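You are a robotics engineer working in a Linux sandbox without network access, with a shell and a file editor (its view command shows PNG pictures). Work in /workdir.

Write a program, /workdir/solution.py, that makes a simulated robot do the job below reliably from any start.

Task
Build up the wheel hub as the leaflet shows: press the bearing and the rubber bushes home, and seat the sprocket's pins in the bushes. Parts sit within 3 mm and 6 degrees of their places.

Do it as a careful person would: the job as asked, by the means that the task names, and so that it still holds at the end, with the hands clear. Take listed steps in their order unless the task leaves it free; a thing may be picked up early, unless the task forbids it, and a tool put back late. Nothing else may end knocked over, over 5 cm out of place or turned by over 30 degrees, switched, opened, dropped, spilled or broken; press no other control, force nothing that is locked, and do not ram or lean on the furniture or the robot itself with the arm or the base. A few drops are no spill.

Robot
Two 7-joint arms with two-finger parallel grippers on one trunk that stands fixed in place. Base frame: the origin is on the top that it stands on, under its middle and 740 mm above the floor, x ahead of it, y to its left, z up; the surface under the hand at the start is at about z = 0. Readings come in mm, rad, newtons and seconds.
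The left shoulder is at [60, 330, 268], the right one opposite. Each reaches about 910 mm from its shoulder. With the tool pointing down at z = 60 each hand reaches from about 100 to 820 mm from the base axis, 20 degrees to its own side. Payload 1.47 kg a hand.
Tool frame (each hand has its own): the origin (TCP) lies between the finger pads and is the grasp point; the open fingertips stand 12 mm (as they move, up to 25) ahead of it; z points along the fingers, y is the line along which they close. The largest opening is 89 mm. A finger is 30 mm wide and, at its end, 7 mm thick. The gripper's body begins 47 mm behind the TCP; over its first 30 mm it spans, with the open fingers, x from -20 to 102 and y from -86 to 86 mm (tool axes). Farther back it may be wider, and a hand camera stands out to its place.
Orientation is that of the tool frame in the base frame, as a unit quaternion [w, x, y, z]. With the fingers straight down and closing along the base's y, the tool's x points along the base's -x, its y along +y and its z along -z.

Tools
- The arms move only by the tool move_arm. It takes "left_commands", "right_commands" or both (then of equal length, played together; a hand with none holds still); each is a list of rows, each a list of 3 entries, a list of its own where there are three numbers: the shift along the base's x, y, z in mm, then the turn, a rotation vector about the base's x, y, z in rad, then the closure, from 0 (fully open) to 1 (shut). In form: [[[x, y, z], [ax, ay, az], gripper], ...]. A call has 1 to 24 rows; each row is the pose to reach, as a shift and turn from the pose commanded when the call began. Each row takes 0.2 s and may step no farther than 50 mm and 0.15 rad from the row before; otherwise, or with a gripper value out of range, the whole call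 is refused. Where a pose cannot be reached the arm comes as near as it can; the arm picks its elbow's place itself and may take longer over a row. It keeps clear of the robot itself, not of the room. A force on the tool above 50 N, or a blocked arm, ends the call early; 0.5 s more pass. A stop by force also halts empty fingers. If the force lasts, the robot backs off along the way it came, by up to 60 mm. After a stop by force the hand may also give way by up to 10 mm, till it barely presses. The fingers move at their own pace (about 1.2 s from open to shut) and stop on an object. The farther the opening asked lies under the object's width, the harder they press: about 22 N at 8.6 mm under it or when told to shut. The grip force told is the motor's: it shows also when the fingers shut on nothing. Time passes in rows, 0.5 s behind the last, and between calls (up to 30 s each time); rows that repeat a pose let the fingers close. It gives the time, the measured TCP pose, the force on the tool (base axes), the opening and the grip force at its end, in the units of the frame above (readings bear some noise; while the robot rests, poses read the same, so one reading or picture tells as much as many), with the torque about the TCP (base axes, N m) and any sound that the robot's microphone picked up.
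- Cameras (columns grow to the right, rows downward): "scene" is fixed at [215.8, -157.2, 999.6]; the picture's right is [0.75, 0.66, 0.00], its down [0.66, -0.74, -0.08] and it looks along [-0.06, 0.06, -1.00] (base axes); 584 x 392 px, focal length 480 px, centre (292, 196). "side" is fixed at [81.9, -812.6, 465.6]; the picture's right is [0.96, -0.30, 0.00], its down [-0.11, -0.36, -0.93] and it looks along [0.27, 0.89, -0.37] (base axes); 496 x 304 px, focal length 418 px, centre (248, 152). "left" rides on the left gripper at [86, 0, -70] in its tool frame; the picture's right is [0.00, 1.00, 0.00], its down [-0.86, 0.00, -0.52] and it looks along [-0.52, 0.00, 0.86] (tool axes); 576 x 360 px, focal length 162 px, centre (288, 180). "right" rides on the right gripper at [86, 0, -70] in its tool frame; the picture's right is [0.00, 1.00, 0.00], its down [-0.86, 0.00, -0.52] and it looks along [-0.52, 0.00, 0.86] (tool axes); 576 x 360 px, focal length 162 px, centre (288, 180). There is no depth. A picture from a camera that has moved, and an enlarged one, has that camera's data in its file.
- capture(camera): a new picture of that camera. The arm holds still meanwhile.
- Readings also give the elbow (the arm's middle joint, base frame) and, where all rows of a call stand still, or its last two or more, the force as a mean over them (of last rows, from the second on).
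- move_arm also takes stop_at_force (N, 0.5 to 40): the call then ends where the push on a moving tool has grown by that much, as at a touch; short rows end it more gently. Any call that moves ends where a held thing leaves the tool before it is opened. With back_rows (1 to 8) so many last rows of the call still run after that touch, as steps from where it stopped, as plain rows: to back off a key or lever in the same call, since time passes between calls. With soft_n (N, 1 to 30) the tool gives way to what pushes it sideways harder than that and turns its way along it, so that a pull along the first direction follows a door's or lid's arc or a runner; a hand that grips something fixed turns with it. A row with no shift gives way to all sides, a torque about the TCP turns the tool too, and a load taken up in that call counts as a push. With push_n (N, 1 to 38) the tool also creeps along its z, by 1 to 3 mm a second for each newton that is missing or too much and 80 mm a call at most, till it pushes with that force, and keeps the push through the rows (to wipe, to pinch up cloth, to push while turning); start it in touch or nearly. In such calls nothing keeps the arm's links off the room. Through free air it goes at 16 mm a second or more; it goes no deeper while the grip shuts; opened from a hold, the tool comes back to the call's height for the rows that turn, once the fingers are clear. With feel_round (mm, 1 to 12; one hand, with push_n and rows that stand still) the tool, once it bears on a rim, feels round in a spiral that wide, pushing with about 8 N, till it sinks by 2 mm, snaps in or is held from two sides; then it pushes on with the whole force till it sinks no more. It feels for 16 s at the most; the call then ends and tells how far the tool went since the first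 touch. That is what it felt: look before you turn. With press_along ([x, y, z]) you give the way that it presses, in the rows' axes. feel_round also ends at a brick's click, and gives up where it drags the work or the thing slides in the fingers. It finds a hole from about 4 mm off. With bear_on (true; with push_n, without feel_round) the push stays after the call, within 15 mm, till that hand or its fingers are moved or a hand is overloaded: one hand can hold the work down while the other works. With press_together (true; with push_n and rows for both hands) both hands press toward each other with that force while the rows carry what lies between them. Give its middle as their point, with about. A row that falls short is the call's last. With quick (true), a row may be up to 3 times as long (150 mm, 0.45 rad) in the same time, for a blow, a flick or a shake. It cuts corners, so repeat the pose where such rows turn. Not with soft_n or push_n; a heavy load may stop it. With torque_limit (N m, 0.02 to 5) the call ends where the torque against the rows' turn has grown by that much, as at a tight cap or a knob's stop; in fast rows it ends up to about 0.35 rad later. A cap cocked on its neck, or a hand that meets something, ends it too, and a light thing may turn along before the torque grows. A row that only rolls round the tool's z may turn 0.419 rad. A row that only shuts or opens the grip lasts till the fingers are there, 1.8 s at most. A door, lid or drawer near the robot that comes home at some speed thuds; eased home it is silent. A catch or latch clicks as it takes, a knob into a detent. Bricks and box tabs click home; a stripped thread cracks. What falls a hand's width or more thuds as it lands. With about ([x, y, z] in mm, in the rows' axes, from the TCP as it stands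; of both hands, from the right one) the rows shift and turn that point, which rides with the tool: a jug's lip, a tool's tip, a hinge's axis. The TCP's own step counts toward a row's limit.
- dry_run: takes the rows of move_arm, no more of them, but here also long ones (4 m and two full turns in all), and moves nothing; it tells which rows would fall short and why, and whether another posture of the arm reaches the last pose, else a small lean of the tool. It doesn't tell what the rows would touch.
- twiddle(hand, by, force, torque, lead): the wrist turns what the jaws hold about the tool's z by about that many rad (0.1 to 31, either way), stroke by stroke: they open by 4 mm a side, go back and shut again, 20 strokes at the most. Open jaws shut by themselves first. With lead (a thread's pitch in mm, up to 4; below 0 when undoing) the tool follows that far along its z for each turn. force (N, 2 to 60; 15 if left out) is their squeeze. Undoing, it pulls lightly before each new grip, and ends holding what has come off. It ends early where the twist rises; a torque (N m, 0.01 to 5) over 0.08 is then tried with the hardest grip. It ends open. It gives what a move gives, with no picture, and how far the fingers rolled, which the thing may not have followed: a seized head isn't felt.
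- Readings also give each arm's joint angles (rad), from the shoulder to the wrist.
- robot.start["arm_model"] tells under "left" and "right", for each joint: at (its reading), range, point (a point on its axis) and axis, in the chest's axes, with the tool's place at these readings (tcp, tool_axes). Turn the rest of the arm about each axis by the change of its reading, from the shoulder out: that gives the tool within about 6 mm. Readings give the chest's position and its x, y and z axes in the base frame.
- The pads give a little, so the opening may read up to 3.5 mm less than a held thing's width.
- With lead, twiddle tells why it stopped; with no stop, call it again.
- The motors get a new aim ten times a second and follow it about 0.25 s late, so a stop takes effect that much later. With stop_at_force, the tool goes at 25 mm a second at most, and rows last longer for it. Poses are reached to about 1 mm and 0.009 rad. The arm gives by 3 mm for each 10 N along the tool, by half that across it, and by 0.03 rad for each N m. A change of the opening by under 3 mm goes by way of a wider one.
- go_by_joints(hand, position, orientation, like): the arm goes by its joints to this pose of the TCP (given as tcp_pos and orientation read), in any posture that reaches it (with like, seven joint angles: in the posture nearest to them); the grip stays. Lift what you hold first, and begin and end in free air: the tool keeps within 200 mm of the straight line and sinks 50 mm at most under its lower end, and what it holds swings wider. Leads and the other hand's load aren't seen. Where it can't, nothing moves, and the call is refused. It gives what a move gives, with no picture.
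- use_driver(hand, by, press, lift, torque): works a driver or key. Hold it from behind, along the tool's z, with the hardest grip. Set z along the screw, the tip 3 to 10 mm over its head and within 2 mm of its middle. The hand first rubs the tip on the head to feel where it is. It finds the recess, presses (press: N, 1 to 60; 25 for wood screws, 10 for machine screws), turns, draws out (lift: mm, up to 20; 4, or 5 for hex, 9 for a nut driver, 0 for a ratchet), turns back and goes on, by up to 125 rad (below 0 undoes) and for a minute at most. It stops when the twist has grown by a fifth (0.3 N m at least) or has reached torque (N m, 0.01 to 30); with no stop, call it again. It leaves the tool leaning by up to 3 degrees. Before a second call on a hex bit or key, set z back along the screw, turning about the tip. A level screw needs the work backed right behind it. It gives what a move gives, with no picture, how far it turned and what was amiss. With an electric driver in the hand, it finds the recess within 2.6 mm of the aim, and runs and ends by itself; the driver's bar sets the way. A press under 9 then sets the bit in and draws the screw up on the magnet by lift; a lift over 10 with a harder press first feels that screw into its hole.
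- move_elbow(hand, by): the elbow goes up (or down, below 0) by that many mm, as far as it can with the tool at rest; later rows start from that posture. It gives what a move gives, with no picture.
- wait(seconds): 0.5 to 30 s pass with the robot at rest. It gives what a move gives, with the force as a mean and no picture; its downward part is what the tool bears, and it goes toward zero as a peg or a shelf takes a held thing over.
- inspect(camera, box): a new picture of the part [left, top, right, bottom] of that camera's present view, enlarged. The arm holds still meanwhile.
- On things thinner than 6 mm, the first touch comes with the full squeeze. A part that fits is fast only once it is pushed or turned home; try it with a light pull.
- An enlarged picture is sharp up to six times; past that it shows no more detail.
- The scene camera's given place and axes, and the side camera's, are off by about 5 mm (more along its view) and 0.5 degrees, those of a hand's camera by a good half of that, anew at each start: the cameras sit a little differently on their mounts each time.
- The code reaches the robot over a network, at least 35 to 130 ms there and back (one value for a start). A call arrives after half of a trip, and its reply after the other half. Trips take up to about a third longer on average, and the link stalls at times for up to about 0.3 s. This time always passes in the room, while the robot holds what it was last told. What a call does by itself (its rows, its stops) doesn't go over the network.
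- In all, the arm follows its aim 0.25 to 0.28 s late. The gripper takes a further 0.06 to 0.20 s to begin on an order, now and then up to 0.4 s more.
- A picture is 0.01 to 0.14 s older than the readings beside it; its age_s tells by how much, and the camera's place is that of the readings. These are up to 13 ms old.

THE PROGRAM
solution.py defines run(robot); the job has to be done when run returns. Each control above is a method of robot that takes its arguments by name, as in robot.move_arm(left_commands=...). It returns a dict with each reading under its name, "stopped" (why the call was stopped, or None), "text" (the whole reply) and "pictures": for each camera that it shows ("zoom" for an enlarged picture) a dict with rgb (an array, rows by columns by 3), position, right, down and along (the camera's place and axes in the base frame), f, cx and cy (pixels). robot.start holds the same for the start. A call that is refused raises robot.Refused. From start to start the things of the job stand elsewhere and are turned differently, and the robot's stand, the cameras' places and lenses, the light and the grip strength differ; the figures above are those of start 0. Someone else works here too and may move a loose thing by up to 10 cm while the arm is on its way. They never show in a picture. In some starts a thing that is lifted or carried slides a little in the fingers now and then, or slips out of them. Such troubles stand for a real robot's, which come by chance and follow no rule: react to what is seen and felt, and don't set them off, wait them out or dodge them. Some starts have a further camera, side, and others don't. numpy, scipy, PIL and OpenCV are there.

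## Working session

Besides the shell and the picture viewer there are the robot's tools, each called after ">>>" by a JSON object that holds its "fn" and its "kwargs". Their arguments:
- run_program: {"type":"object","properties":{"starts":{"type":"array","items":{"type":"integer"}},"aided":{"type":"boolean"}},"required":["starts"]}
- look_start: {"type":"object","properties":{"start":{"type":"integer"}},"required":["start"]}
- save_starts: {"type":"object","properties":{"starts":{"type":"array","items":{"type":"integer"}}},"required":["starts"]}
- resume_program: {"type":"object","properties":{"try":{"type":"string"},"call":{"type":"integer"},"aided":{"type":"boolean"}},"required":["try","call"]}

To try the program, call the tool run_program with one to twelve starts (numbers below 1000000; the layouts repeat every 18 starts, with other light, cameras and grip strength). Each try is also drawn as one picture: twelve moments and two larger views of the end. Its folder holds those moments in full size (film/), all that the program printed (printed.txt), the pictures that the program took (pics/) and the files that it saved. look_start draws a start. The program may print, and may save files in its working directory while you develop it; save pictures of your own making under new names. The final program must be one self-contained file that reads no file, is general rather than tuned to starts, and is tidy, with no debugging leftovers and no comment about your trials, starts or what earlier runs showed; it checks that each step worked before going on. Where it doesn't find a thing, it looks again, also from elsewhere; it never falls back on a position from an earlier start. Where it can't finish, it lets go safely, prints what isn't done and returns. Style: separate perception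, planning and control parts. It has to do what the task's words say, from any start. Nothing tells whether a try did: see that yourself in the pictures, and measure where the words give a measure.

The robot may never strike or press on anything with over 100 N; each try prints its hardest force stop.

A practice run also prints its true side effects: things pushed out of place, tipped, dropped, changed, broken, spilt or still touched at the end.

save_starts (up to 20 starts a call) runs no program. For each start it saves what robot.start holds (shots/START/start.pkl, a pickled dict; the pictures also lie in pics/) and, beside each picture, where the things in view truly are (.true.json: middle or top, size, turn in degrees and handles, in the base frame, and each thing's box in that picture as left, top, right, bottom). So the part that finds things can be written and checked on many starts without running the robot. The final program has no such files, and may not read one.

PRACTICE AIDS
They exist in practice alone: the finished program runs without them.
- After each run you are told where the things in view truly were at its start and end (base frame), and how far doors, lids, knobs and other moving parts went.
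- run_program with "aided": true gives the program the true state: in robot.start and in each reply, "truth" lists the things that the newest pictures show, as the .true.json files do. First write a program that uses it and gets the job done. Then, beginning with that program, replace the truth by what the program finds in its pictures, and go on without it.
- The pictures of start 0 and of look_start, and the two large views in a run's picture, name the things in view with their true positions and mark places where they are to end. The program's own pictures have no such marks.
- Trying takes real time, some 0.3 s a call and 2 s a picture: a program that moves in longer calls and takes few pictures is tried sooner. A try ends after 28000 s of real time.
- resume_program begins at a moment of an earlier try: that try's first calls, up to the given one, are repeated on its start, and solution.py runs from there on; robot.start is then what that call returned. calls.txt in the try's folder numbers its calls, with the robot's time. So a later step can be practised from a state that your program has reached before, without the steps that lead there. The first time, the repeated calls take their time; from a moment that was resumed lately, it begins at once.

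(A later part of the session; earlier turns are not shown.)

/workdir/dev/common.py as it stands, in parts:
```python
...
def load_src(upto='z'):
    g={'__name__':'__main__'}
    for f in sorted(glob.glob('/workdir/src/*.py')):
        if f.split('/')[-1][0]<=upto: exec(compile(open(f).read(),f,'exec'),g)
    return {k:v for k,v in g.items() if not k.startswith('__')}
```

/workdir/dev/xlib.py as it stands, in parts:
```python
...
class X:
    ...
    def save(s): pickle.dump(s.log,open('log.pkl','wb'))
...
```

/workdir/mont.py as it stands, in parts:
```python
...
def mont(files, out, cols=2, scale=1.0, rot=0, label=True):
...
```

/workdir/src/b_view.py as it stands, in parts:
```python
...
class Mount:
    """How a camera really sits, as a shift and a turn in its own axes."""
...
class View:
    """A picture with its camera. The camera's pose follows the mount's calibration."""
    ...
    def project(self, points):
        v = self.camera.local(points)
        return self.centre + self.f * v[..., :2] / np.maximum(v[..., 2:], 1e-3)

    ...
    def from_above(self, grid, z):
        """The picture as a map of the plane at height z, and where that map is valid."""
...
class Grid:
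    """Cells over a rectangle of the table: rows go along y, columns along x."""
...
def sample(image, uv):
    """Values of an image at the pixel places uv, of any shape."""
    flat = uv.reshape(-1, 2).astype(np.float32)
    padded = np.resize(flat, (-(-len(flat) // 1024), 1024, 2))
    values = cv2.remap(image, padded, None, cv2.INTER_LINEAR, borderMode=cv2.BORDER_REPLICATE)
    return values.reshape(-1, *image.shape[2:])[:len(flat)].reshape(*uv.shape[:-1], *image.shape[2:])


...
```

```bash
cd /workdir; cat src/a_head.py src/b_view.py dev/common.py dev/xlib.py dev/geo.py mont.py dump.py
```

```text
"""Build up the wheel hub: spacer tube, bearing, four rubber bushes, sprocket.

Perception  finds the parts and the obstacles in pictures of the hand cameras.
Planning    chooses the hand, the grasp and a path that is clear of the obstacles.
Control     moves the arms, by feel where they touch, and checks each step.

Lengths are in mm and angles in rad, in the base frame unless a name says otherwise.
"""
from dataclasses import dataclass, replace

import cv2
import numpy as np
from scipy import ndimage
from scipy.optimize import least_squares
from scipy.spatial.transform import Rotation

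HANDS = ("left", "right")
UP = np.array([0.0, 0.0, 1.0])
QUARTER = np.pi / 2

# Outer radius, bore radius and height of each part.
SIZE = {
    "hub": (56.0, 9.3, 56.0),
    "tube": (9.0, 6.2, 34.0),
    "bearing": (16.0, 5.0, 10.0),
    "bush": (11.0, 5.7, 22.0),
    "sprocket": (60.0, 8.35, 42.0),
}
HUB_TOP = 56.0
HUB_FLANGE = 66.0
SEAT_RADIUS = 16.15
POCKET_RADIUS = 11.27
PITCH = 38.0            # radius of the circle of the pockets, and of the sprocket's pins
BOSS_RADIUS = 20.0
PLATE_TOP = 20.0        # above the ends of the sprocket's pins

# Height of the rim that a part has to pass, and of its foot once it is home.
RIM = {"tube": 46.0, "bearing": 56.0, "bush": 56.0, "sprocket": 62.0}
HOME = {"tube": 12.0, "bearing": 46.0, "bush": 40.0, "sprocket": 47.0}


# ======================================================================================
# Geometry
# ======================================================================================

def wrap(angle, period=2 * np.pi):
    return (angle + period / 2) % period - period / 2


def unit(v):
    return v / np.maximum(np.linalg.norm(v, axis=-1, keepdims=True), 1e-9)


def turn(vector):
    return Rotation.from_rotvec(vector).as_matrix()


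def rotvec(matrix):
    return Rotation.from_matrix(matrix).as_rotvec()


def heading(v):
    return float(np.arctan2(v[1], v[0]))


def ray(angle):
    """Level unit vector(s) with the given heading."""
    angle = np.asarray(angle, float)
    return np.stack([np.cos(angle), np.sin(angle), np.zeros_like(angle)], -1)


def at_height(p, z):
    return np.array([p[0], p[1], z], float)


def apart(a, b):
    """Level distance between two points."""
    return float(np.hypot(a[0] - b[0], a[1] - b[1]))


@dataclass(frozen=True)
class Pose:
    """A place and three axes (the columns of R)."""
    p: np.ndarray
    R: np.ndarray

    def __matmul__(self, other):
        return Pose(self.p + self.R @ other.p, self.R @ other.R)

    def inverse(self):
        return Pose(-self.R.T @ self.p, self.R.T)

    def apply(self, points):
        return self.p + np.asarray(points) @ self.R.T

    def local(self, points):
        return (np.asarray(points) - self.p) @ self.R

    def shifted(self, by):
        return Pose(self.p + by, self.R)

    @property
    def yaw(self):
        return heading(self.R[:, 0])

    @property
    def lean(self):
        """Angle between the z axis and the vertical, either way up."""
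        return float(np.arccos(min(1.0, abs(self.R[2, 2]))))


def upright(p, yaw=0.0):
    return Pose(np.array(p, float), turn(yaw * UP))


def tool_axes(yaw, tilt=0.0):
    """Fingers down, the camera's side toward yaw; a tilt over 0 lowers the camera."""
    return turn(yaw * UP) @ np.diag([1.0, -1.0, -1.0]) @ turn([0.0, -tilt, 0.0])


@dataclass(eq=False)
class Part:
    """A part, with its pose at the middle of its axis. The yaw of the hub points at
    a pocket, that of the sprocket at a pin."""
    kind: str
    pose: Pose
    score: float = 0.0

    @property
    def p(self):
        return self.pose.p

    @property
    def lying(self):
        return self.pose.lean > np.pi / 4


def standing(kind, p, yaw=0.0, floor=0.0, score=0.0):
    return Part(kind, upright(at_height(p, floor + SIZE[kind][2] / 2), yaw), score)


def lying(kind, p, direction, floor=0.0):
    axes = turn(direction * UP) @ turn([0.0, QUARTER, 0.0])
    return Part(kind, Pose(at_height(p, floor + SIZE[kind][0]), axes))


def pockets(hub):
    return at_height(hub.p, HUB_TOP) + PITCH * ray(hub.pose.yaw + QUARTER * np.arange(4))


# ======================================================================================
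# Perception: pictures
# ======================================================================================

class Mount:
    """How a camera really sits, as a shift and a turn in its own axes."""

    def __init__(self):
        self.offset = np.zeros(6)
        self.measured = False


class View:
    """A picture with its camera. The camera's pose follows the mount's calibration."""

    def __init__(self, picture, mount):
        self.rgb = np.asarray(picture["rgb"], np.float32)
        axes = np.array([picture["right"], picture["down"], picture["along"]], float).T
        self.given = Pose(np.array(picture["position"], float), Rotation.from_matrix(axes).as_matrix())
        self.f = float(picture["f"])
        self.centre = np.array([picture["cx"], picture["cy"]], float) - 0.5
        self.mount = mount

    @property
    def camera(self):
        return self.given @ Pose(self.mount.offset[:3], turn(self.mount.offset[3:]))

    @property
    def size(self):
        return self.rgb.shape[1], self.rgb.shape[0]

    def project(self, points):
        v = self.camera.local(points)
        return self.centre + self.f * v[..., :2] / np.maximum(v[..., 2:], 1e-3)

    def sees(self, uv, margin=2):
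        width, height = self.size
        return ((uv[..., 0] > margin) & (uv[..., 0] < width - 1 - margin)
                & (uv[..., 1] > margin) & (uv[..., 1] < height - 1 - margin))

    def plane(self, z):
        """Homography from (x, y) at height z to pixels."""
        camera = self.camera
        lens = np.array([[self.f, 0, self.centre[0]], [0, self.f, self.centre[1]], [0, 0, 1]])
        return lens @ camera.R.T @ np.array([[1, 0, -camera.p[0]], [0, 1, -camera.p[1]], [0, 0, z - camera.p[2]]])

    def from_above(self, grid, z):
        """The picture as a map of the plane at height z, and where that map is valid."""
        warp = self.plane(z) @ grid.to_world
        flags = cv2.INTER_LINEAR | cv2.WARP_INVERSE_MAP
        image = cv2.warpPerspective(self.rgb, warp, grid.shape[::-1], flags=flags, borderMode=cv2.BORDER_REPLICATE)
        points = grid.points(z)
        return image, self.sees(self.project(points)) & (self.camera.local(points)[..., 2] > 1)


class Grid:
    """Cells over a rectangle of the table: rows go along y, columns along x."""

    def __init__(self, low, high, cell):
        self.low, self.cell = np.array(low[:2], float), cell
        self.shape = tuple(int((high[k] - low[k]) / cell) + 1 for k in (1, 0))
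        self.to_world = np.array([[cell, 0, low[0]], [0, cell, low[1]], [0, 0, 1]], float)

    def points(self, z=0.0):
        rows, columns = np.indices(self.shape)
        return np.stack([self.low[0] + self.cell * columns, self.low[1] + self.cell * rows,
                         np.full(self.shape, float(z))], -1)

    def place(self, row, column):
        return np.array([*(self.low + self.cell * np.array([column, row])), 0.0])


def sample(image, uv):
    """Values of an image at the pixel places uv, of any shape."""
    flat = uv.reshape(-1, 2).astype(np.float32)
    padded = np.resize(flat, (-(-len(flat) // 1024), 1024, 2))
    values = cv2.remap(image, padded, None, cv2.INTER_LINEAR, borderMode=cv2.BORDER_REPLICATE)
    return values.reshape(-1, *image.shape[2:])[:len(flat)].reshape(*uv.shape[:-1], *image.shape[2:])


def raised_points(reference, partners, top=275.0):
    """Stereo by a sweep of level planes: the points that stand above the table,
    in the frame of the reference camera."""
    def blur(a):
        return cv2.boxFilter(a, -1, (5, 5))

    def detail(image):
        mean = blur(image)
        return mean, np.maximum(blur((image * image).sum(2)) - (mean * mean).sum(2), 0)

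    camera = reference.camera
    heights = camera.p[2] - 1 / np.linspace(1 / (camera.p[2] + 10), 1 / (camera.p[2] - top), 110)
    base = cv2.GaussianBlur(reference.rgb, (0, 0), 0.7)
    others = [cv2.GaussianBlur(view.rgb, (0, 0), 0.7) for view in partners]
    base_mean, base_variance = detail(base)
    agreement = np.zeros((len(heights), *base_variance.shape), np.float32)
    for level, z in enumerate(heights):
        for view, image in zip(partners, others):
            warp = view.plane(z) @ np.linalg.inv(reference.plane(z))
            moved = cv2.warpPerspective(image, warp, reference.size, flags=cv2.INTER_LINEAR | cv2.WARP_INVERSE_MAP)
            mean, variance = detail(moved)
            shared = blur((base * moved).sum(2)) - (base_mean * mean).sum(2)
            colour = np.abs(base_mean - mean).sum(2) / (base_mean + mean + 20).sum(2)
            agreement[level] += (2 * shared / (base_variance + variance + 12) - colour) / len(partners)
    best = agreement.argmax(0)
    score = agreement.max(0)
    on_table = agreement[heights < 9].max(0)
    agreement[np.abs(np.arange(len(heights))[:, None, None] - best) <= 3] = -1
    sure = (score > 0.6) & (score > on_table + 0.15) & (score > agreement.max(0) + 0.08) & (heights[best] > 14)
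    levels = np.where(sure, best, -100).astype(np.int16)
    cv2.filterSpeckles(levels, -100, 25, 2)
    rows, columns = np.nonzero(levels >= 0)
    rays = np.c_[(np.c_[columns, rows] - reference.centre) / reference.f, np.ones(len(rows))]
    return rays * ((heights[levels[rows, columns]] - camera.p[2]) / (rays @ camera.R[2]))[:, None]
import sys,glob,pickle,time
import numpy as np
def load_src(upto='z'):
    g={'__name__':'__main__'}
    for f in sorted(glob.glob('/workdir/src/*.py')):
        if f.split('/')[-1][0]<=upto: exec(compile(open(f).read(),f,'exec'),g)
    return {k:v for k,v in g.items() if not k.startswith('__')}
import numpy as np, pickle
from scipy.spatial.transform import Rotation as Rot
np.set_printoptions(precision=2, suppress=True, linewidth=200)
def down(psi, tilt=0.0):
    c,s=np.cos(np.radians(psi)),np.sin(np.radians(psi))
    R=np.array([[c,s,0],[s,-c,0],[0,0,-1.]])
    return R@Rot.from_euler('y',tilt,degrees=True).as_matrix()
def G(gap): return float(np.clip(1-gap/89.,0,1))
class X:
    def __init__(s,robot):
        s.r=robot; s.last=robot.start; s.g={h:(0. if robot.start[h+'_finger_gap']>85 else 1. if robot.start[h+'_grasp_force']>5 else G(robot.start[h+'_finger_gap'])) for h in('left','right')}; s.log=[]
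        s.cmd={h:s.pose(h) for h in('left','right')}
    def pose(s,h):
        q=s.last[h+'_orientation']
        return np.array(s.last[h+'_tcp_pos'],float),Rot.from_quat([q[1],q[2],q[3],q[0]]).as_matrix()
    def upd(s,r):
        if 'left_tcp_pos' in r: s.last=r
        ex=[k for k in r if not k.startswith(('left','right','chest')) and k not in('t','text','stopped','truth','pictures')]
        ex=[k for k in ex if not k.startswith('stop')]
        if ex or r['stopped']: print('   >>',str(r['stopped'])[:60],{k:r[k] for k in ex})
        return r
    def sync(s,h):
        s.upd(s.r.wait(seconds=0.5)); s.cmd[h]=s.pose(h)
    def move(s,h,p,R=None,step=40,g=None,spin=0,hold=2,**kw):
        if g is not None: s.g[h]=g
        p0,R0=s.pose(h); p=np.array(p,float); R=s.cmd[h][1] if R is None else R
        d=p-p0; w=Rot.from_matrix(R@R0.T).as_rotvec()
        if spin and np.sign(w[2])!=spin and np.linalg.norm(w)>0.01: w=w*(1-2*np.pi/np.linalg.norm(w))
        n=int(max(1,np.ceil(np.linalg.norm(d)/step),np.ceil(np.linalg.norm(w)/.14)))
        s.cmd[h]=(p,R)
        while n>0:
            m=min(n,24-hold)
            rows=[[list(d*(i+1)/n),list(w*(i+1)/n),s.g[h]] for i in range(m)]
            if m==n: rows+=[rows[-1]]*hold
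            r=s.upd(s.r.move_arm(**{h+'_commands':rows},**kw))
            if r['stopped'] or 'push_n' in kw: s.show(h,'   stop'); break
            d=d*(1-m/n); w=w*(1-m/n); n-=m
        return r
    def fine(s,h,p,R=None,tol=.3,**kw):
        s.move(h,p,R,**kw)
        for i in range(5):
            e=s.pose(h)[0]-p
            if np.linalg.norm(e[:2])<tol and abs(e[2])<.8: break
            s.move(h,p,R,hold=1)
        print('   fine',i,s.pose(h)[0]-p)
    def rel(s,h,d,**kw): return s.move(h,np.r_[s.cmd[h][0][:2],s.pose(h)[0][2]]+d,**kw)
    def grip(s,h,g):
        s.g[h]=g
        return s.upd(s.r.move_arm(**{h+'_commands':[[[0,0,0],[0,0,0],g]]*3}))
    def push(s,h,n,rows=5,**kw):
        r=s.upd(s.r.move_arm(**{h+'_commands':[[[0,0,0],[0,0,0],s.g[h]]]*rows},push_n=n,**kw)); s.show(h,'   push %g'%n); return r
    def show(s,h,tag=''):
        p,R=s.pose(h); L=s.last
        print(tag,h[0],'t',L['t'],'p',p,'F',L[h+'_contact_force'],'gap',L[h+'_finger_gap'],L[h+'_grasp_force'])
    def cam(s,name):
        if name in('left','right'):
            p,R=s.pose(name)
            return dict(position=p+R@[86,0,-70],right=R@[0,1,0],down=R@[-.856,0,-.517],along=R@[-.517,0,.856],f=161.9,cx=288,cy=180,size=(576,360))
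        if name not in s.r.start['pictures']: s.r.start['pictures'][name]=s.r.capture(camera=name)['pictures'][name]
        c=dict(s.r.start['pictures'][name]); c['size']=c['rgb'].shape[1::-1]; return c
    def look(s,name,P,rad,tag=''):
        c=s.cam(name); v=np.array(P)-c['position']; z=v@c['along']
        u=c['cx']+c['f']*(v@c['right'])/z; w=c['cy']+c['f']*(v@c['down'])/z; r=c['f']*rad/z
        W,H=c['size']; ru=r*W/H
        box=[int(max(0,u-ru)),int(max(0,w-r)),int(min(W,u+ru)),int(min(H,w+r))]
        o=s.r.inspect(camera=name,box=box); s.truth=o.get('truth')
        s.log.append(dict(tag=tag,name=name,pic=o['pictures']['zoom'],pose=s.pose(name) if name in('left','right') else None,truth=o.get('truth'),gap=s.last.get(name+'_finger_gap')))
        return o
    def snap(s,name,tag=''):
        o=s.r.capture(camera=name); s.truth=o.get('truth')
        s.log.append(dict(tag=tag,name=name,pic=o['pictures'][name],pose=s.pose(name) if name in('left','right') else None,truth=o.get('truth'),gap=s.last.get(name+'_finger_gap')))
        return o
    def tr(s,*names):
        print('   truth',[(t['name'],t['centre'],t['tilt'],t['foot_top_z']) for t in s.truth if t['name'] in names and t['centre'][2]>25])
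    def save(s): pickle.dump(s.log,open('log.pkl','wb'))
def thing(tr,name,near=None):
    c=[t for t in tr if t['name']==name]
    if near is not None: c.sort(key=lambda t:np.linalg.norm(np.array(t['centre'][:2])-near[:2]))
    return np.array(c[0]['centre']) if c else None
import numpy as np, cv2, pickle, sys
from scipy.spatial.transform import Rotation as Rot
from scipy.optimize import least_squares
from scipy import ndimage as ndi
np.set_printoptions(precision=3, suppress=True, linewidth=200)
def camRT(e,he=None):
    pic=e['pic']; C=np.array(pic['position']); M=np.array([pic['right'],pic['down'],pic['along']]).T
    if he is not None:
        C=C+M@he[:3]; M=M@Rot.from_rotvec(he[3:]).as_matrix()
    return C,M
def proj(e,P,he=None):
    C,M=camRT(e,he); v=(P-C)@M; p=e['pic']
    return np.stack([p['cx']+p['f']*v[...,0]/v[...,2]-.5,p['cy']+p['f']*v[...,1]/v[...,2]-.5],-1)
def circ(c,r,n):
    a=np.arange(n)*2*np.pi/n
    return np.array(c)+r*np.stack([np.cos(a),np.sin(a),0*a],1)
def edges(img,uv,nrm,w):
    s=np.arange(-w-2,w+2.01,.5)
    pts=uv[:,None]+s[None,:,None]*nrm[:,None]
    pr=np.stack([ndi.map_coordinates(img[...,k],[pts[...,1],pts[...,0]],order=1,mode='nearest') for k in range(3)],-1)
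    g=np.linalg.norm(ndi.gaussian_filter1d(pr,1.5,axis=1,order=1),axis=-1)[:,3:-3]; s=s[3:-3]
    k=np.argmax(g[:,1:-1],1)+1; i=np.arange(len(k))
    a,b,c=g[i,k-1],g[i,k],g[i,k+1]
    off=s[k]+.5*np.clip((a-c)/(2*(a-2*b+c)-1e-9),-1,1)
    H,W=img.shape[:2]
    ok=(uv[:,0]>3)&(uv[:,0]<W-4)&(uv[:,1]>3)&(uv[:,1]<H-4)&(b>1.0)
    return off,ok
def fit(log,model,x0,widths=(12,8,4,3,2),prior=None):
    x=np.array(x0,float)
    for w in widths:
        obs=[]
        for e in log:
            img=e['pic']['rgb'].astype(np.float32)
            cs,he=model(x); o=[]
            for P in cs:
                uv=proj(e,P,he); t=np.roll(uv,-1,0)-np.roll(uv,1,0); n=np.stack([t[:,1],-t[:,0]],1); n/=np.linalg.norm(n,axis=1)[:,None]
                off,ok=edges(img,uv,n,w); o.append((uv+off[:,None]*n,n,ok))
            obs.append([np.concatenate(k) for k in zip(*o)])
        def res(x,split=False):
            cs,he=model(x); P=np.concatenate(cs)
            r=[(((proj(e,P,he)-q)*n).sum(1))[ok] for e,(q,n,ok) in zip(log,obs)]
            if split: return r
            return np.concatenate(r+([prior(x)] if prior else []))
        s=least_squares(res,x,loss='cauchy',f_scale=max(.4,w/6),x_scale='jac'); x=s.x
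    print('med resid',[round(float(np.median(np.abs(r))),2) for r in res(x,True)])
    return x,s
import sys
from PIL import Image, ImageDraw
def mont(files, out, cols=2, scale=1.0, rot=0, label=True):
    ims=[Image.open(f).convert('RGB') for f in files]
    if rot: ims=[i.rotate(rot,expand=True) for i in ims]
    ims=[i.resize((int(i.width*scale),int(i.height*scale)),Image.LANCZOS) for i in ims]
    w=max(i.width for i in ims);h=max(i.height for i in ims)
    rows=(len(ims)+cols-1)//cols
    M=Image.new('RGB',(w*cols,h*rows))
    d=ImageDraw.Draw(M)
    for k,i in enumerate(ims):
        M.paste(i,((k%cols)*w,(k//cols)*h))
        if label: d.text(((k%cols)*w+3,(k//cols)*h+3),files[k].replace('runs/','').replace('/pics','').replace('.png',''),fill=(255,255,0))
    M.save(out)
if __name__=='__main__':
    import argparse
    p=argparse.ArgumentParser();p.add_argument('files',nargs='+');p.add_argument('-o',default='tmp/m.png');p.add_argument('-c',type=int,default=2);p.add_argument('-s',type=float,default=1);p.add_argument('-r',type=int,default=0)
    a=p.parse_args();mont(a.files,a.o,a.c,a.s,a.r)
import sys,pickle,glob,os
from PIL import Image
from mont import mont
d=sys.argv[1]; L=pickle.load(open(d+'/log.pkl','rb')); idx=eval(sys.argv[2]) if len(sys.argv)>2 else range(len(L))
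fs=[]
for i in idx:
    e=L[i]; f=f'tmp/p{i%len(L):02d}_{e["tag"]}.png'; Image.fromarray(e['pic']['rgb']).save(f); fs.append(f)
mont(fs,'tmp/a.png',int(sys.argv[3]) if len(sys.argv)>3 else 4,float(sys.argv[4]) if len(sys.argv)>4 else .75)
for f in fs: os.remove(f)
```

View /workdir/start0/pics/000_scene.png

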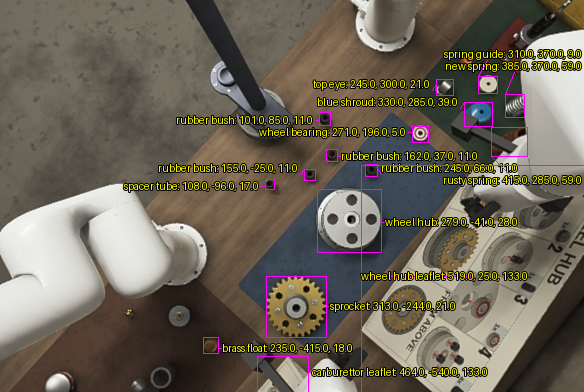

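```bash
cd /workdir; ls -la runs/007_start5 runs/00[3-6]*/log.pkl; ls shots/0 shots/0/pics; python3 dump.py runs/007_start7 "[0,1,6,7]" 2 1.0; python3 - <<'E'
import pickle
L=pickle.load(open('runs/007_start7/log.pkl','rb'))
for e in L: print(e['tag'],e['name'],e['pose'][0],e['pic']['rgb'].shape,e['pic']['f'],e['pic']['cx'],e['pic']['cy'])
for t in L[0]['truth0']: print(t)
E
```

```text
-rw-r--r-- 1 agent agent 11139748 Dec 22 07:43 runs/003_start0/log.pkl
-rw-r--r-- 1 agent agent 10623842 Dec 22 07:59 runs/004_start0/log.pkl
-rw-r--r-- 1 agent agent 13407297 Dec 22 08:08 runs/005_start0/log.pkl
-rw-r--r-- 1 agent agent  9204812 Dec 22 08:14 runs/006_start0/log.pkl

runs/007_start5:
total 8580
drwxr-xr-x  2 agent agent    4096 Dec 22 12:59 .
drwxr-xr-x 13 agent agent    4096 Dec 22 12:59 ..
-rw-r--r--  1 agent agent     327 Jan  1  1970 calls.txt
-rw-r--r--  1 agent agent 1254604 Jan  1  1970 film.png
-rw-r--r--  1 agent agent 7501232 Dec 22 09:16 log.pkl
-rw-r--r--  1 agent agent    1417 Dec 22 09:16 printed.txt
-rw-r--r--  1 agent agent    5632 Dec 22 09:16 solution.py
shots/0:
pics
start.pkl

shots/0/pics:
000_left.json
000_left.png
000_left.true.json
000_right.json
000_right.png
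000_right.true.json
000_scene.json
000_scene.png
000_scene.true.json
000_side.json
000_side.png
000_side.true.json
survey left [374.9 129.3 340.1] (360, 576, 3) 306.8 288.0 341.1
survey right [ 376.5 -190.9  339.2] (360, 576, 3) 306.8 288.0 341.1
survey left [375.8  81.2 340.8] (360, 576, 3) 306.8 288.0 341.1
survey right [ 376.2 -240.1  339.4] (360, 576, 3) 306.8 288.0 341.1
survey left [326.8 130.6 338.9] (360, 576, 3) 306.8 288.0 341.1
survey right [ 325.2 -189.6  340.1] (360, 576, 3) 306.8 288.0 341.1
survey left [187.9 129.7 338.6] (360, 576, 3) 306.8 288.0 341.1
survey right [ 189.7 -189.7  340.4] (360, 576, 3) 306.8 288.0 341.1
survey left [190.7  79.6 340.8] (360, 576, 3) 306.8 288.0 341.1
survey right [ 189.1 -239.8  339.7] (360, 576, 3) 306.8 288.0 341.1
survey left [240.6 131.9 340.3] (360, 576, 3) 306.8 288.0 341.1
survey right [ 240.8 -189.9  340.9] (360, 576, 3) 306.8 288.0 341.1
{'name': 'wheel hub', 'centre': [285.0, 25.0, 28.0], 'size': [132.0, 132.0, 56.0], 'yaw': -19.0, 'tilt': 0, 'foot_top_z': [0.0, 56.0]}
{'name': 'spacer tube', 'centre': [79.0, 19.0, 17.0], 'size': [18.0, 18.0, 34.0], 'yaw': 21.0, 'tilt': 0, 'foot_top_z': [0.0, 34.0]}
{'name': 'sprocket', 'centre': [242.0, -276.0, 21.0], 'size': [119.0, 119.0, 42.0], 'yaw': 9.0, 'tilt': 0, 'foot_top_z': [0.0, 42.0]}
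{'name': 'wheel bearing', 'centre': [284.0, 184.0, 5.0], 'size': [32.0, 32.0, 10.0], 'yaw': 126.0, 'tilt': 0, 'foot_top_z': [0.0, 10.0]}
{'name': 'rubber bush', 'centre': [285.0, -120.0, 11.0], 'size': [22.0, 22.0, 22.0], 'yaw': 142.0, 'tilt': 0, 'foot_top_z': [0.0, 22.0]}
{'name': 'rubber bush', 'centre': [184.0, -126.0, 11.0], 'size': [22.0, 22.0, 22.0], 'yaw': -106.0, 'tilt': 0, 'foot_top_z': [0.0, 22.0]}
{'name': 'rubber bush', 'centre': [168.0, 37.0, 11.0], 'size': [22.0, 22.0, 22.0], 'yaw': -78.0, 'tilt': 0, 'foot_top_z': [0.0, 22.0]}
{'name': 'rubber bush', 'centre': [82.0, 143.0, 11.0], 'size': [22.0, 22.0, 22.0], 'yaw': 50.0, 'tilt': 0, 'foot_top_z': [0.0, 22.0]}
{'name': 'carburettor leaflet', 'centre': [464.0, -540.0, 133.0], 'size': [420.0, 193.0, 265.0], 'yaw': -90.0, 'tilt': 0, 'foot_top_z': [0.0, 265.0]}
{'name': 'rusty spring', 'centre': [415.0, 285.0, 59.0], 'size': [36.0, 34.0, 118.0], 'yaw': -90.0, 'tilt': 0, 'foot_top_z': [0.0, 118.0]}
{'name': 'wheel hub leaflet', 'centre': [573.0, -63.0, 133.0], 'size': [420.0, 193.0, 265.0], 'yaw': -88.0, 'tilt': 0, 'foot_top_z': [0.0, 265.0]}
{'name': 'blue shroud', 'centre': [330.0, 285.0, 39.0], 'size': [44.0, 44.0, 78.0], 'yaw': -90.0, 'tilt': 0, 'foot_top_z': [0.0, 78.0]}
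{'name': 'brass float', 'centre': [235.0, -415.0, 18.0], 'size': [28.0, 28.0, 36.0], 'yaw': -90.0, 'tilt': 0, 'foot_top_z': [0.0, 37.0]}
{'name': 'new spring', 'centre': [385.0, 370.0, 59.0], 'size': [36.0, 34.0, 118.0], 'yaw': -90.0, 'tilt': 0, 'foot_top_z': [0.0, 118.0]}
{'name': 'carburettor body', 'centre': [209.0, -540.0, 38.0], 'size': [90.0, 60.0, 76.0], 'yaw': -90.0, 'tilt': 0, 'foot_top_z': [0.0, 76.0]}
{'name': 'top eye', 'centre': [245.0, 300.0, 21.0], 'size': [27.0, 23.0, 42.0], 'yaw': -90.0, 'tilt': 0, 'foot_top_z': [0.0, 42.0]}
```

View /workdir/tmp/a.png

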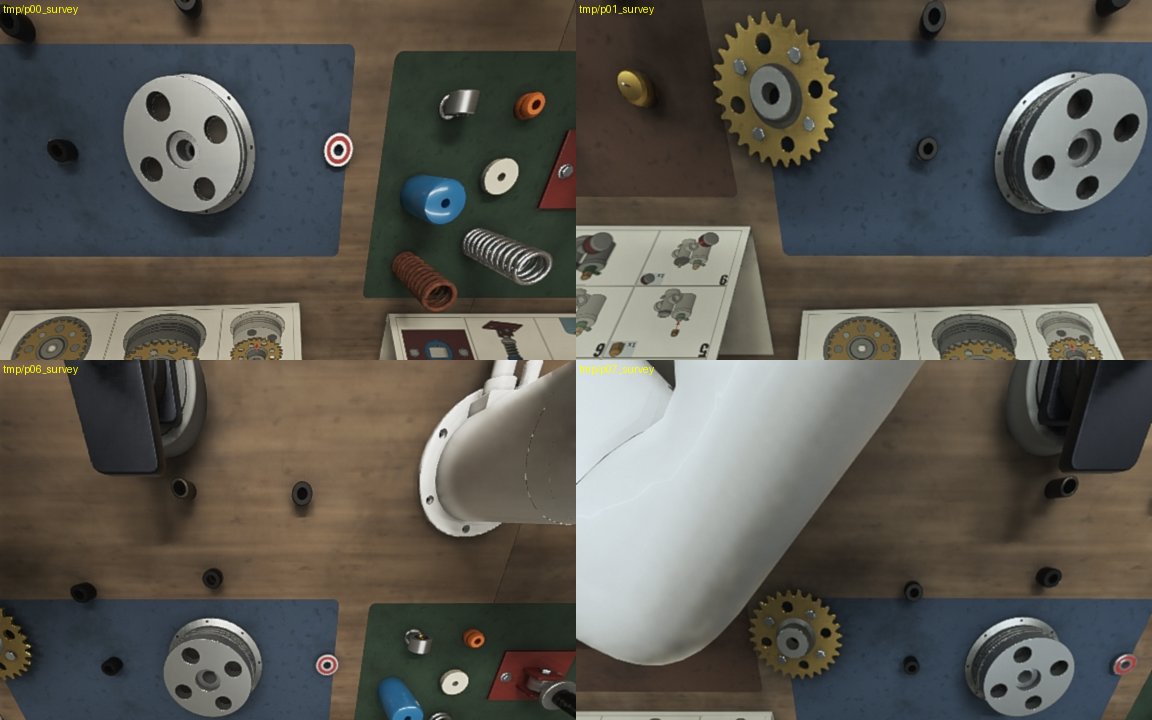

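```bash
cd /workdir; cat dev/e5.py | head -90; python3 - <<'E'
import pickle
for r in ['003','004','005','006']:
    L=pickle.load(open(f'runs/{r}_start0/log.pkl','rb'))
    print(r,[(i,e['tag'],e['name'][0],round(e['pic']['f']), None if e['pose'] is None else int(e['pose'][0][2])) for i,e in enumerate(L)])
E
```

```text
def run(robot):
    x=X(robot)
    def both(pl,pr):
        d={h:np.array(p)-x.pose(h)[0] for h,p in(('left',pl),('right',pr))}
        w={h:Rot.from_matrix(down(180)@x.pose(h)[1].T).as_rotvec() for h in d}
        n=int(np.ceil(max(np.linalg.norm(v) for v in d.values())/40))+0
        n=max(n,1)
        rows={h+'_commands':[[list(d[h]*min(i+1,n)/n),list(w[h]*min(i+1,n)/n),0] for i in range(n+3)] for h in d}
        x.upd(robot.move_arm(**rows))
    pl,pr=x.pose('left')[0],x.pose('right')[0]
    both([pl[0]-30,pl[1],340],[pr[0]-30,pr[1],340])
    truth={}
    for sx in (376,190):
        for dx,dy in((0,0),(0,50),(-50 if sx>300 else 50,0)):
            both([sx+dx,130-dy,340],[sx+dx,-190-dy,340])
            for h in('left','right'):
                o=robot.inspect(camera=h,box=[136,0,440,190])
                x.log.append(dict(tag='survey',name=h,pic=o['pictures']['zoom'],pose=x.pose(h),truth=o.get('truth')))
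                x.show(h); print(x.last[h+'_joint angles'])
    x.log[0]['truth0']=robot.start['truth']
    x.save()
003 [(0, 'hub', 'l', 501, 129), (1, 'hub', 'l', 507, 131), (2, 'hub', 'l', 501, 129), (3, 'hub', 'l', 499, 129), (4, 'hub', 'l', 686, 200), (5, 'hub', 'l', 399, 89), (6, 'hub', 'l', 399, 89), (7, 'grip', 'l', 162, 198), (8, 'grip', 's', 947, None), (9, 'grip', 'l', 162, 198), (10, 'grip', 's', 947, None), (11, 'grip', 'l', 162, 198), (12, 'grip', 's', 947, None), (13, 'grip', 'l', 162, 198), (14, 'grip', 's', 947, None), (15, 'grip', 'l', 162, 198), (16, 'grip', 's', 947, None), (17, 'grip', 's', 947, None), (18, 'grip', 's', 947, None), (19, 'grip', 's', 947, None)]
004 [(0, 'part', 'l', 1003, 90), (1, 'held', 'l', 747, 130), (2, 'above', 'l', 607, 113), (3, 'in', 'l', 757, 81), (4, 'after', 'l', 670, 131), (5, 'part', 'l', 956, 71), (6, 'held', 'l', 747, 130), (7, 'above', 'l', 562, 99), (8, 'in', 'l', 752, 80), (9, 'after', 'l', 601, 109), (10, 'after', 'l', 577, 104), (11, 'part', 'l', 897, 64), (12, 'held', 'l', 747, 130), (13, 'above', 'l', 583, 104), (14, 'in', 'l', 757, 81), (15, 'after', 'l', 634, 119), (16, 'after', 'l', 565, 101)]
005 [(0, 'part', 'l', 992, 82), (1, 'held', 'l', 747, 132), (2, 'in', 'l', 758, 81), (3, 'after', 'l', 640, 120), (4, 'after', 'l', 614, 113), (5, 'part', 'l', 988, 82), (6, 'held', 'l', 747, 129), (7, 'in', 'l', 767, 84), (8, 'after', 'l', 639, 121), (9, 'after', 'l', 618, 113), (10, 'part', 'l', 972, 80), (11, 'held', 'l', 747, 130), (12, 'in', 'l', 798, 90), (13, 'after', 'l', 634, 120), (14, 'after', 'l', 620, 115), (15, 'hub', 'l', 525, 138), (16, 'spr', 'l', 533, 139), (17, 'spr', 'l', 466, 111), (18, 'spr', 'l', 462, 108), (19, 'held', 'l', 337, 130), (20, 'side', 's', 1770, None), (21, 'side', 's', 2227, None)]
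006 [(0, 'in', 'l', 329, 113), (1, 'in', 'l', 326, 112), (2, 'in', 'l', 312, 106), (3, 'in', 'l', 325, 112), (4, 'in', 'l', 328, 113), (5, 'in', 'l', 325, 112), (6, 'after', 'l', 387, 141), (7, 'side', 's', 2252, None), (8, 'grip', 'r', 402, 250), (9, 'grip', 'r', 402, 250), (10, 'grip', 'r', 402, 250), (11, 'grip', 'r', 402, 250), (12, 'post', 'l', 594, 199), (13, 'post', 'l', 565, 199), (14, 'post', 'l', 530, 201)]
```

```bash
cd /workdir; python3 - <<'E'
import pickle,sys
sys.path.insert(0,'dev')
from common import *
globals().update(load_src())
from PIL import Image
from mont import mont
L=pickle.load(open('runs/005_start0/log.pkl','rb'))
m=Mount(); m.offset=np.r_[0.066,2.943,1.429,np.radians([-0.054,0.572,-0.547])]
v=View(L[16]['pic'],m)
g=Grid((313-70,-244-70),(313+70,-244+70),0.25)
im,ok=v.from_above(g,20)
Image.fromarray(im.astype('uint8')).save('tmp/s0.png')
fs=['tmp/s0.png']
for i in (15,16,19,1,0):
    Image.fromarray(L[i]['pic']['rgb']).save(f'tmp/s{i+1}.png'); fs.append(f'tmp/s{i+1}.png')
mont(fs,'tmp/a.png',3,.85)
print([t for t in L[16]['truth'] if t['name']=='sprocket'])
E
```

```text
[{'name': 'sprocket', 'centre': [313.0, -244.0, 21.0], 'size': [119.0, 119.0, 42.0], 'yaw': 10.0, 'tilt': 0, 'foot_top_z': [0.0, 42.0]}]
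```

View /workdir/tmp/a.png

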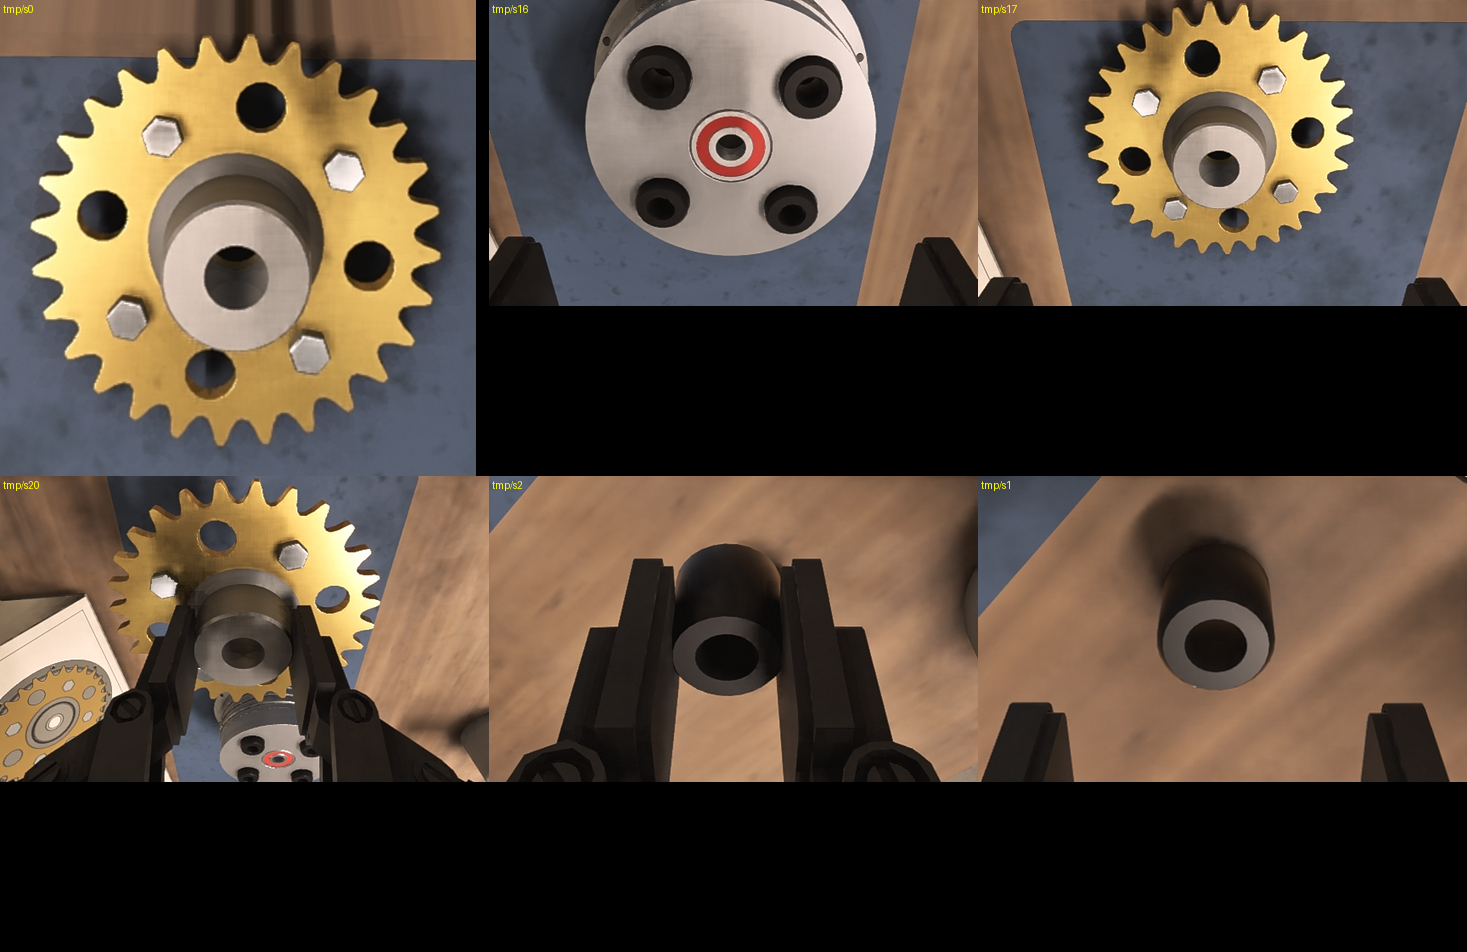

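```bash
cd /workdir; python3 - <<'E'
import pickle,sys
sys.path.insert(0,'dev')
from common import *
globals().update(load_src())
np.set_printoptions(precision=2,suppress=True,linewidth=200)
L=pickle.load(open('runs/005_start0/log.pkl','rb'))
m=Mount(); m.offset=np.r_[0.066,2.943,1.429,np.radians([-0.054,0.572,-0.547])]
v=View(L[16]['pic'],m)
yel=(v.rgb[...,0]-v.rgb[...,2])/(v.rgb.sum(2)+20)
def prof(c):
    th=np.arange(28*16)*2*np.pi/28/16; r=np.arange(48,64,.1)
    P=np.array([c[0],c[1],20])+r[None,:,None]*ray(th)[:,None]
    y=sample(v.rgb[...,0]-v.rgb[...,2],v.project(P))
    return th,48+.1*(y>45).sum(1)
c=np.array([313,-244.])
for i in range(4):
    th,R=prof(c); ok=np.sin(th)>-.6
    A=np.c_[np.cos(th),np.sin(th),np.eye(16)[np.arange(len(th))%16]]
    s=np.linalg.lstsq(A[ok],R[ok],rcond=None)[0]; c=c+s[:2]
print(c,s[2:], np.degrees(th[:16]))
th=np.linspace(0,2*np.pi,200); r=np.arange(18,34,.25)
P=np.array([c[0],c[1],20])+r[None,:,None]*ray(th[np.sin(th)<-.5])[:,None]
print(np.c_[r,sample(v.rgb,v.project(P)).mean(0)][16:44:2].T)
E
```

```text
[ 312.47 -243.38] [54.05 55.1  56.72 58.74 60.02 60.51 60.48 59.9  58.59 56.44 54.92 53.86 53.24 52.98 53.02 53.35] [ 0.    0.8   1.61  2.41  3.21  4.02  4.82  5.62  6.43  7.23  8.04  8.84  9.64 10.45 11.25 12.05]
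[[ 22.    22.5   23.    23.5   24.    24.5   25.    25.5   26.    26.5   27.    27.5   28.    28.5 ]
 [105.42 105.5  105.69 105.68 105.78 104.69 102.63 124.98 206.41 213.28 211.25 213.61 217.   220.1 ]
 [ 94.19  94.13  94.34  94.41  94.53  93.42  89.07 101.47 169.65 170.64 167.61 169.71 172.97 175.66]
 [ 84.66  84.72  85.    85.05  85.3   84.27  75.75  68.34 106.64  93.    87.98  89.28  91.46  93.15]]
```

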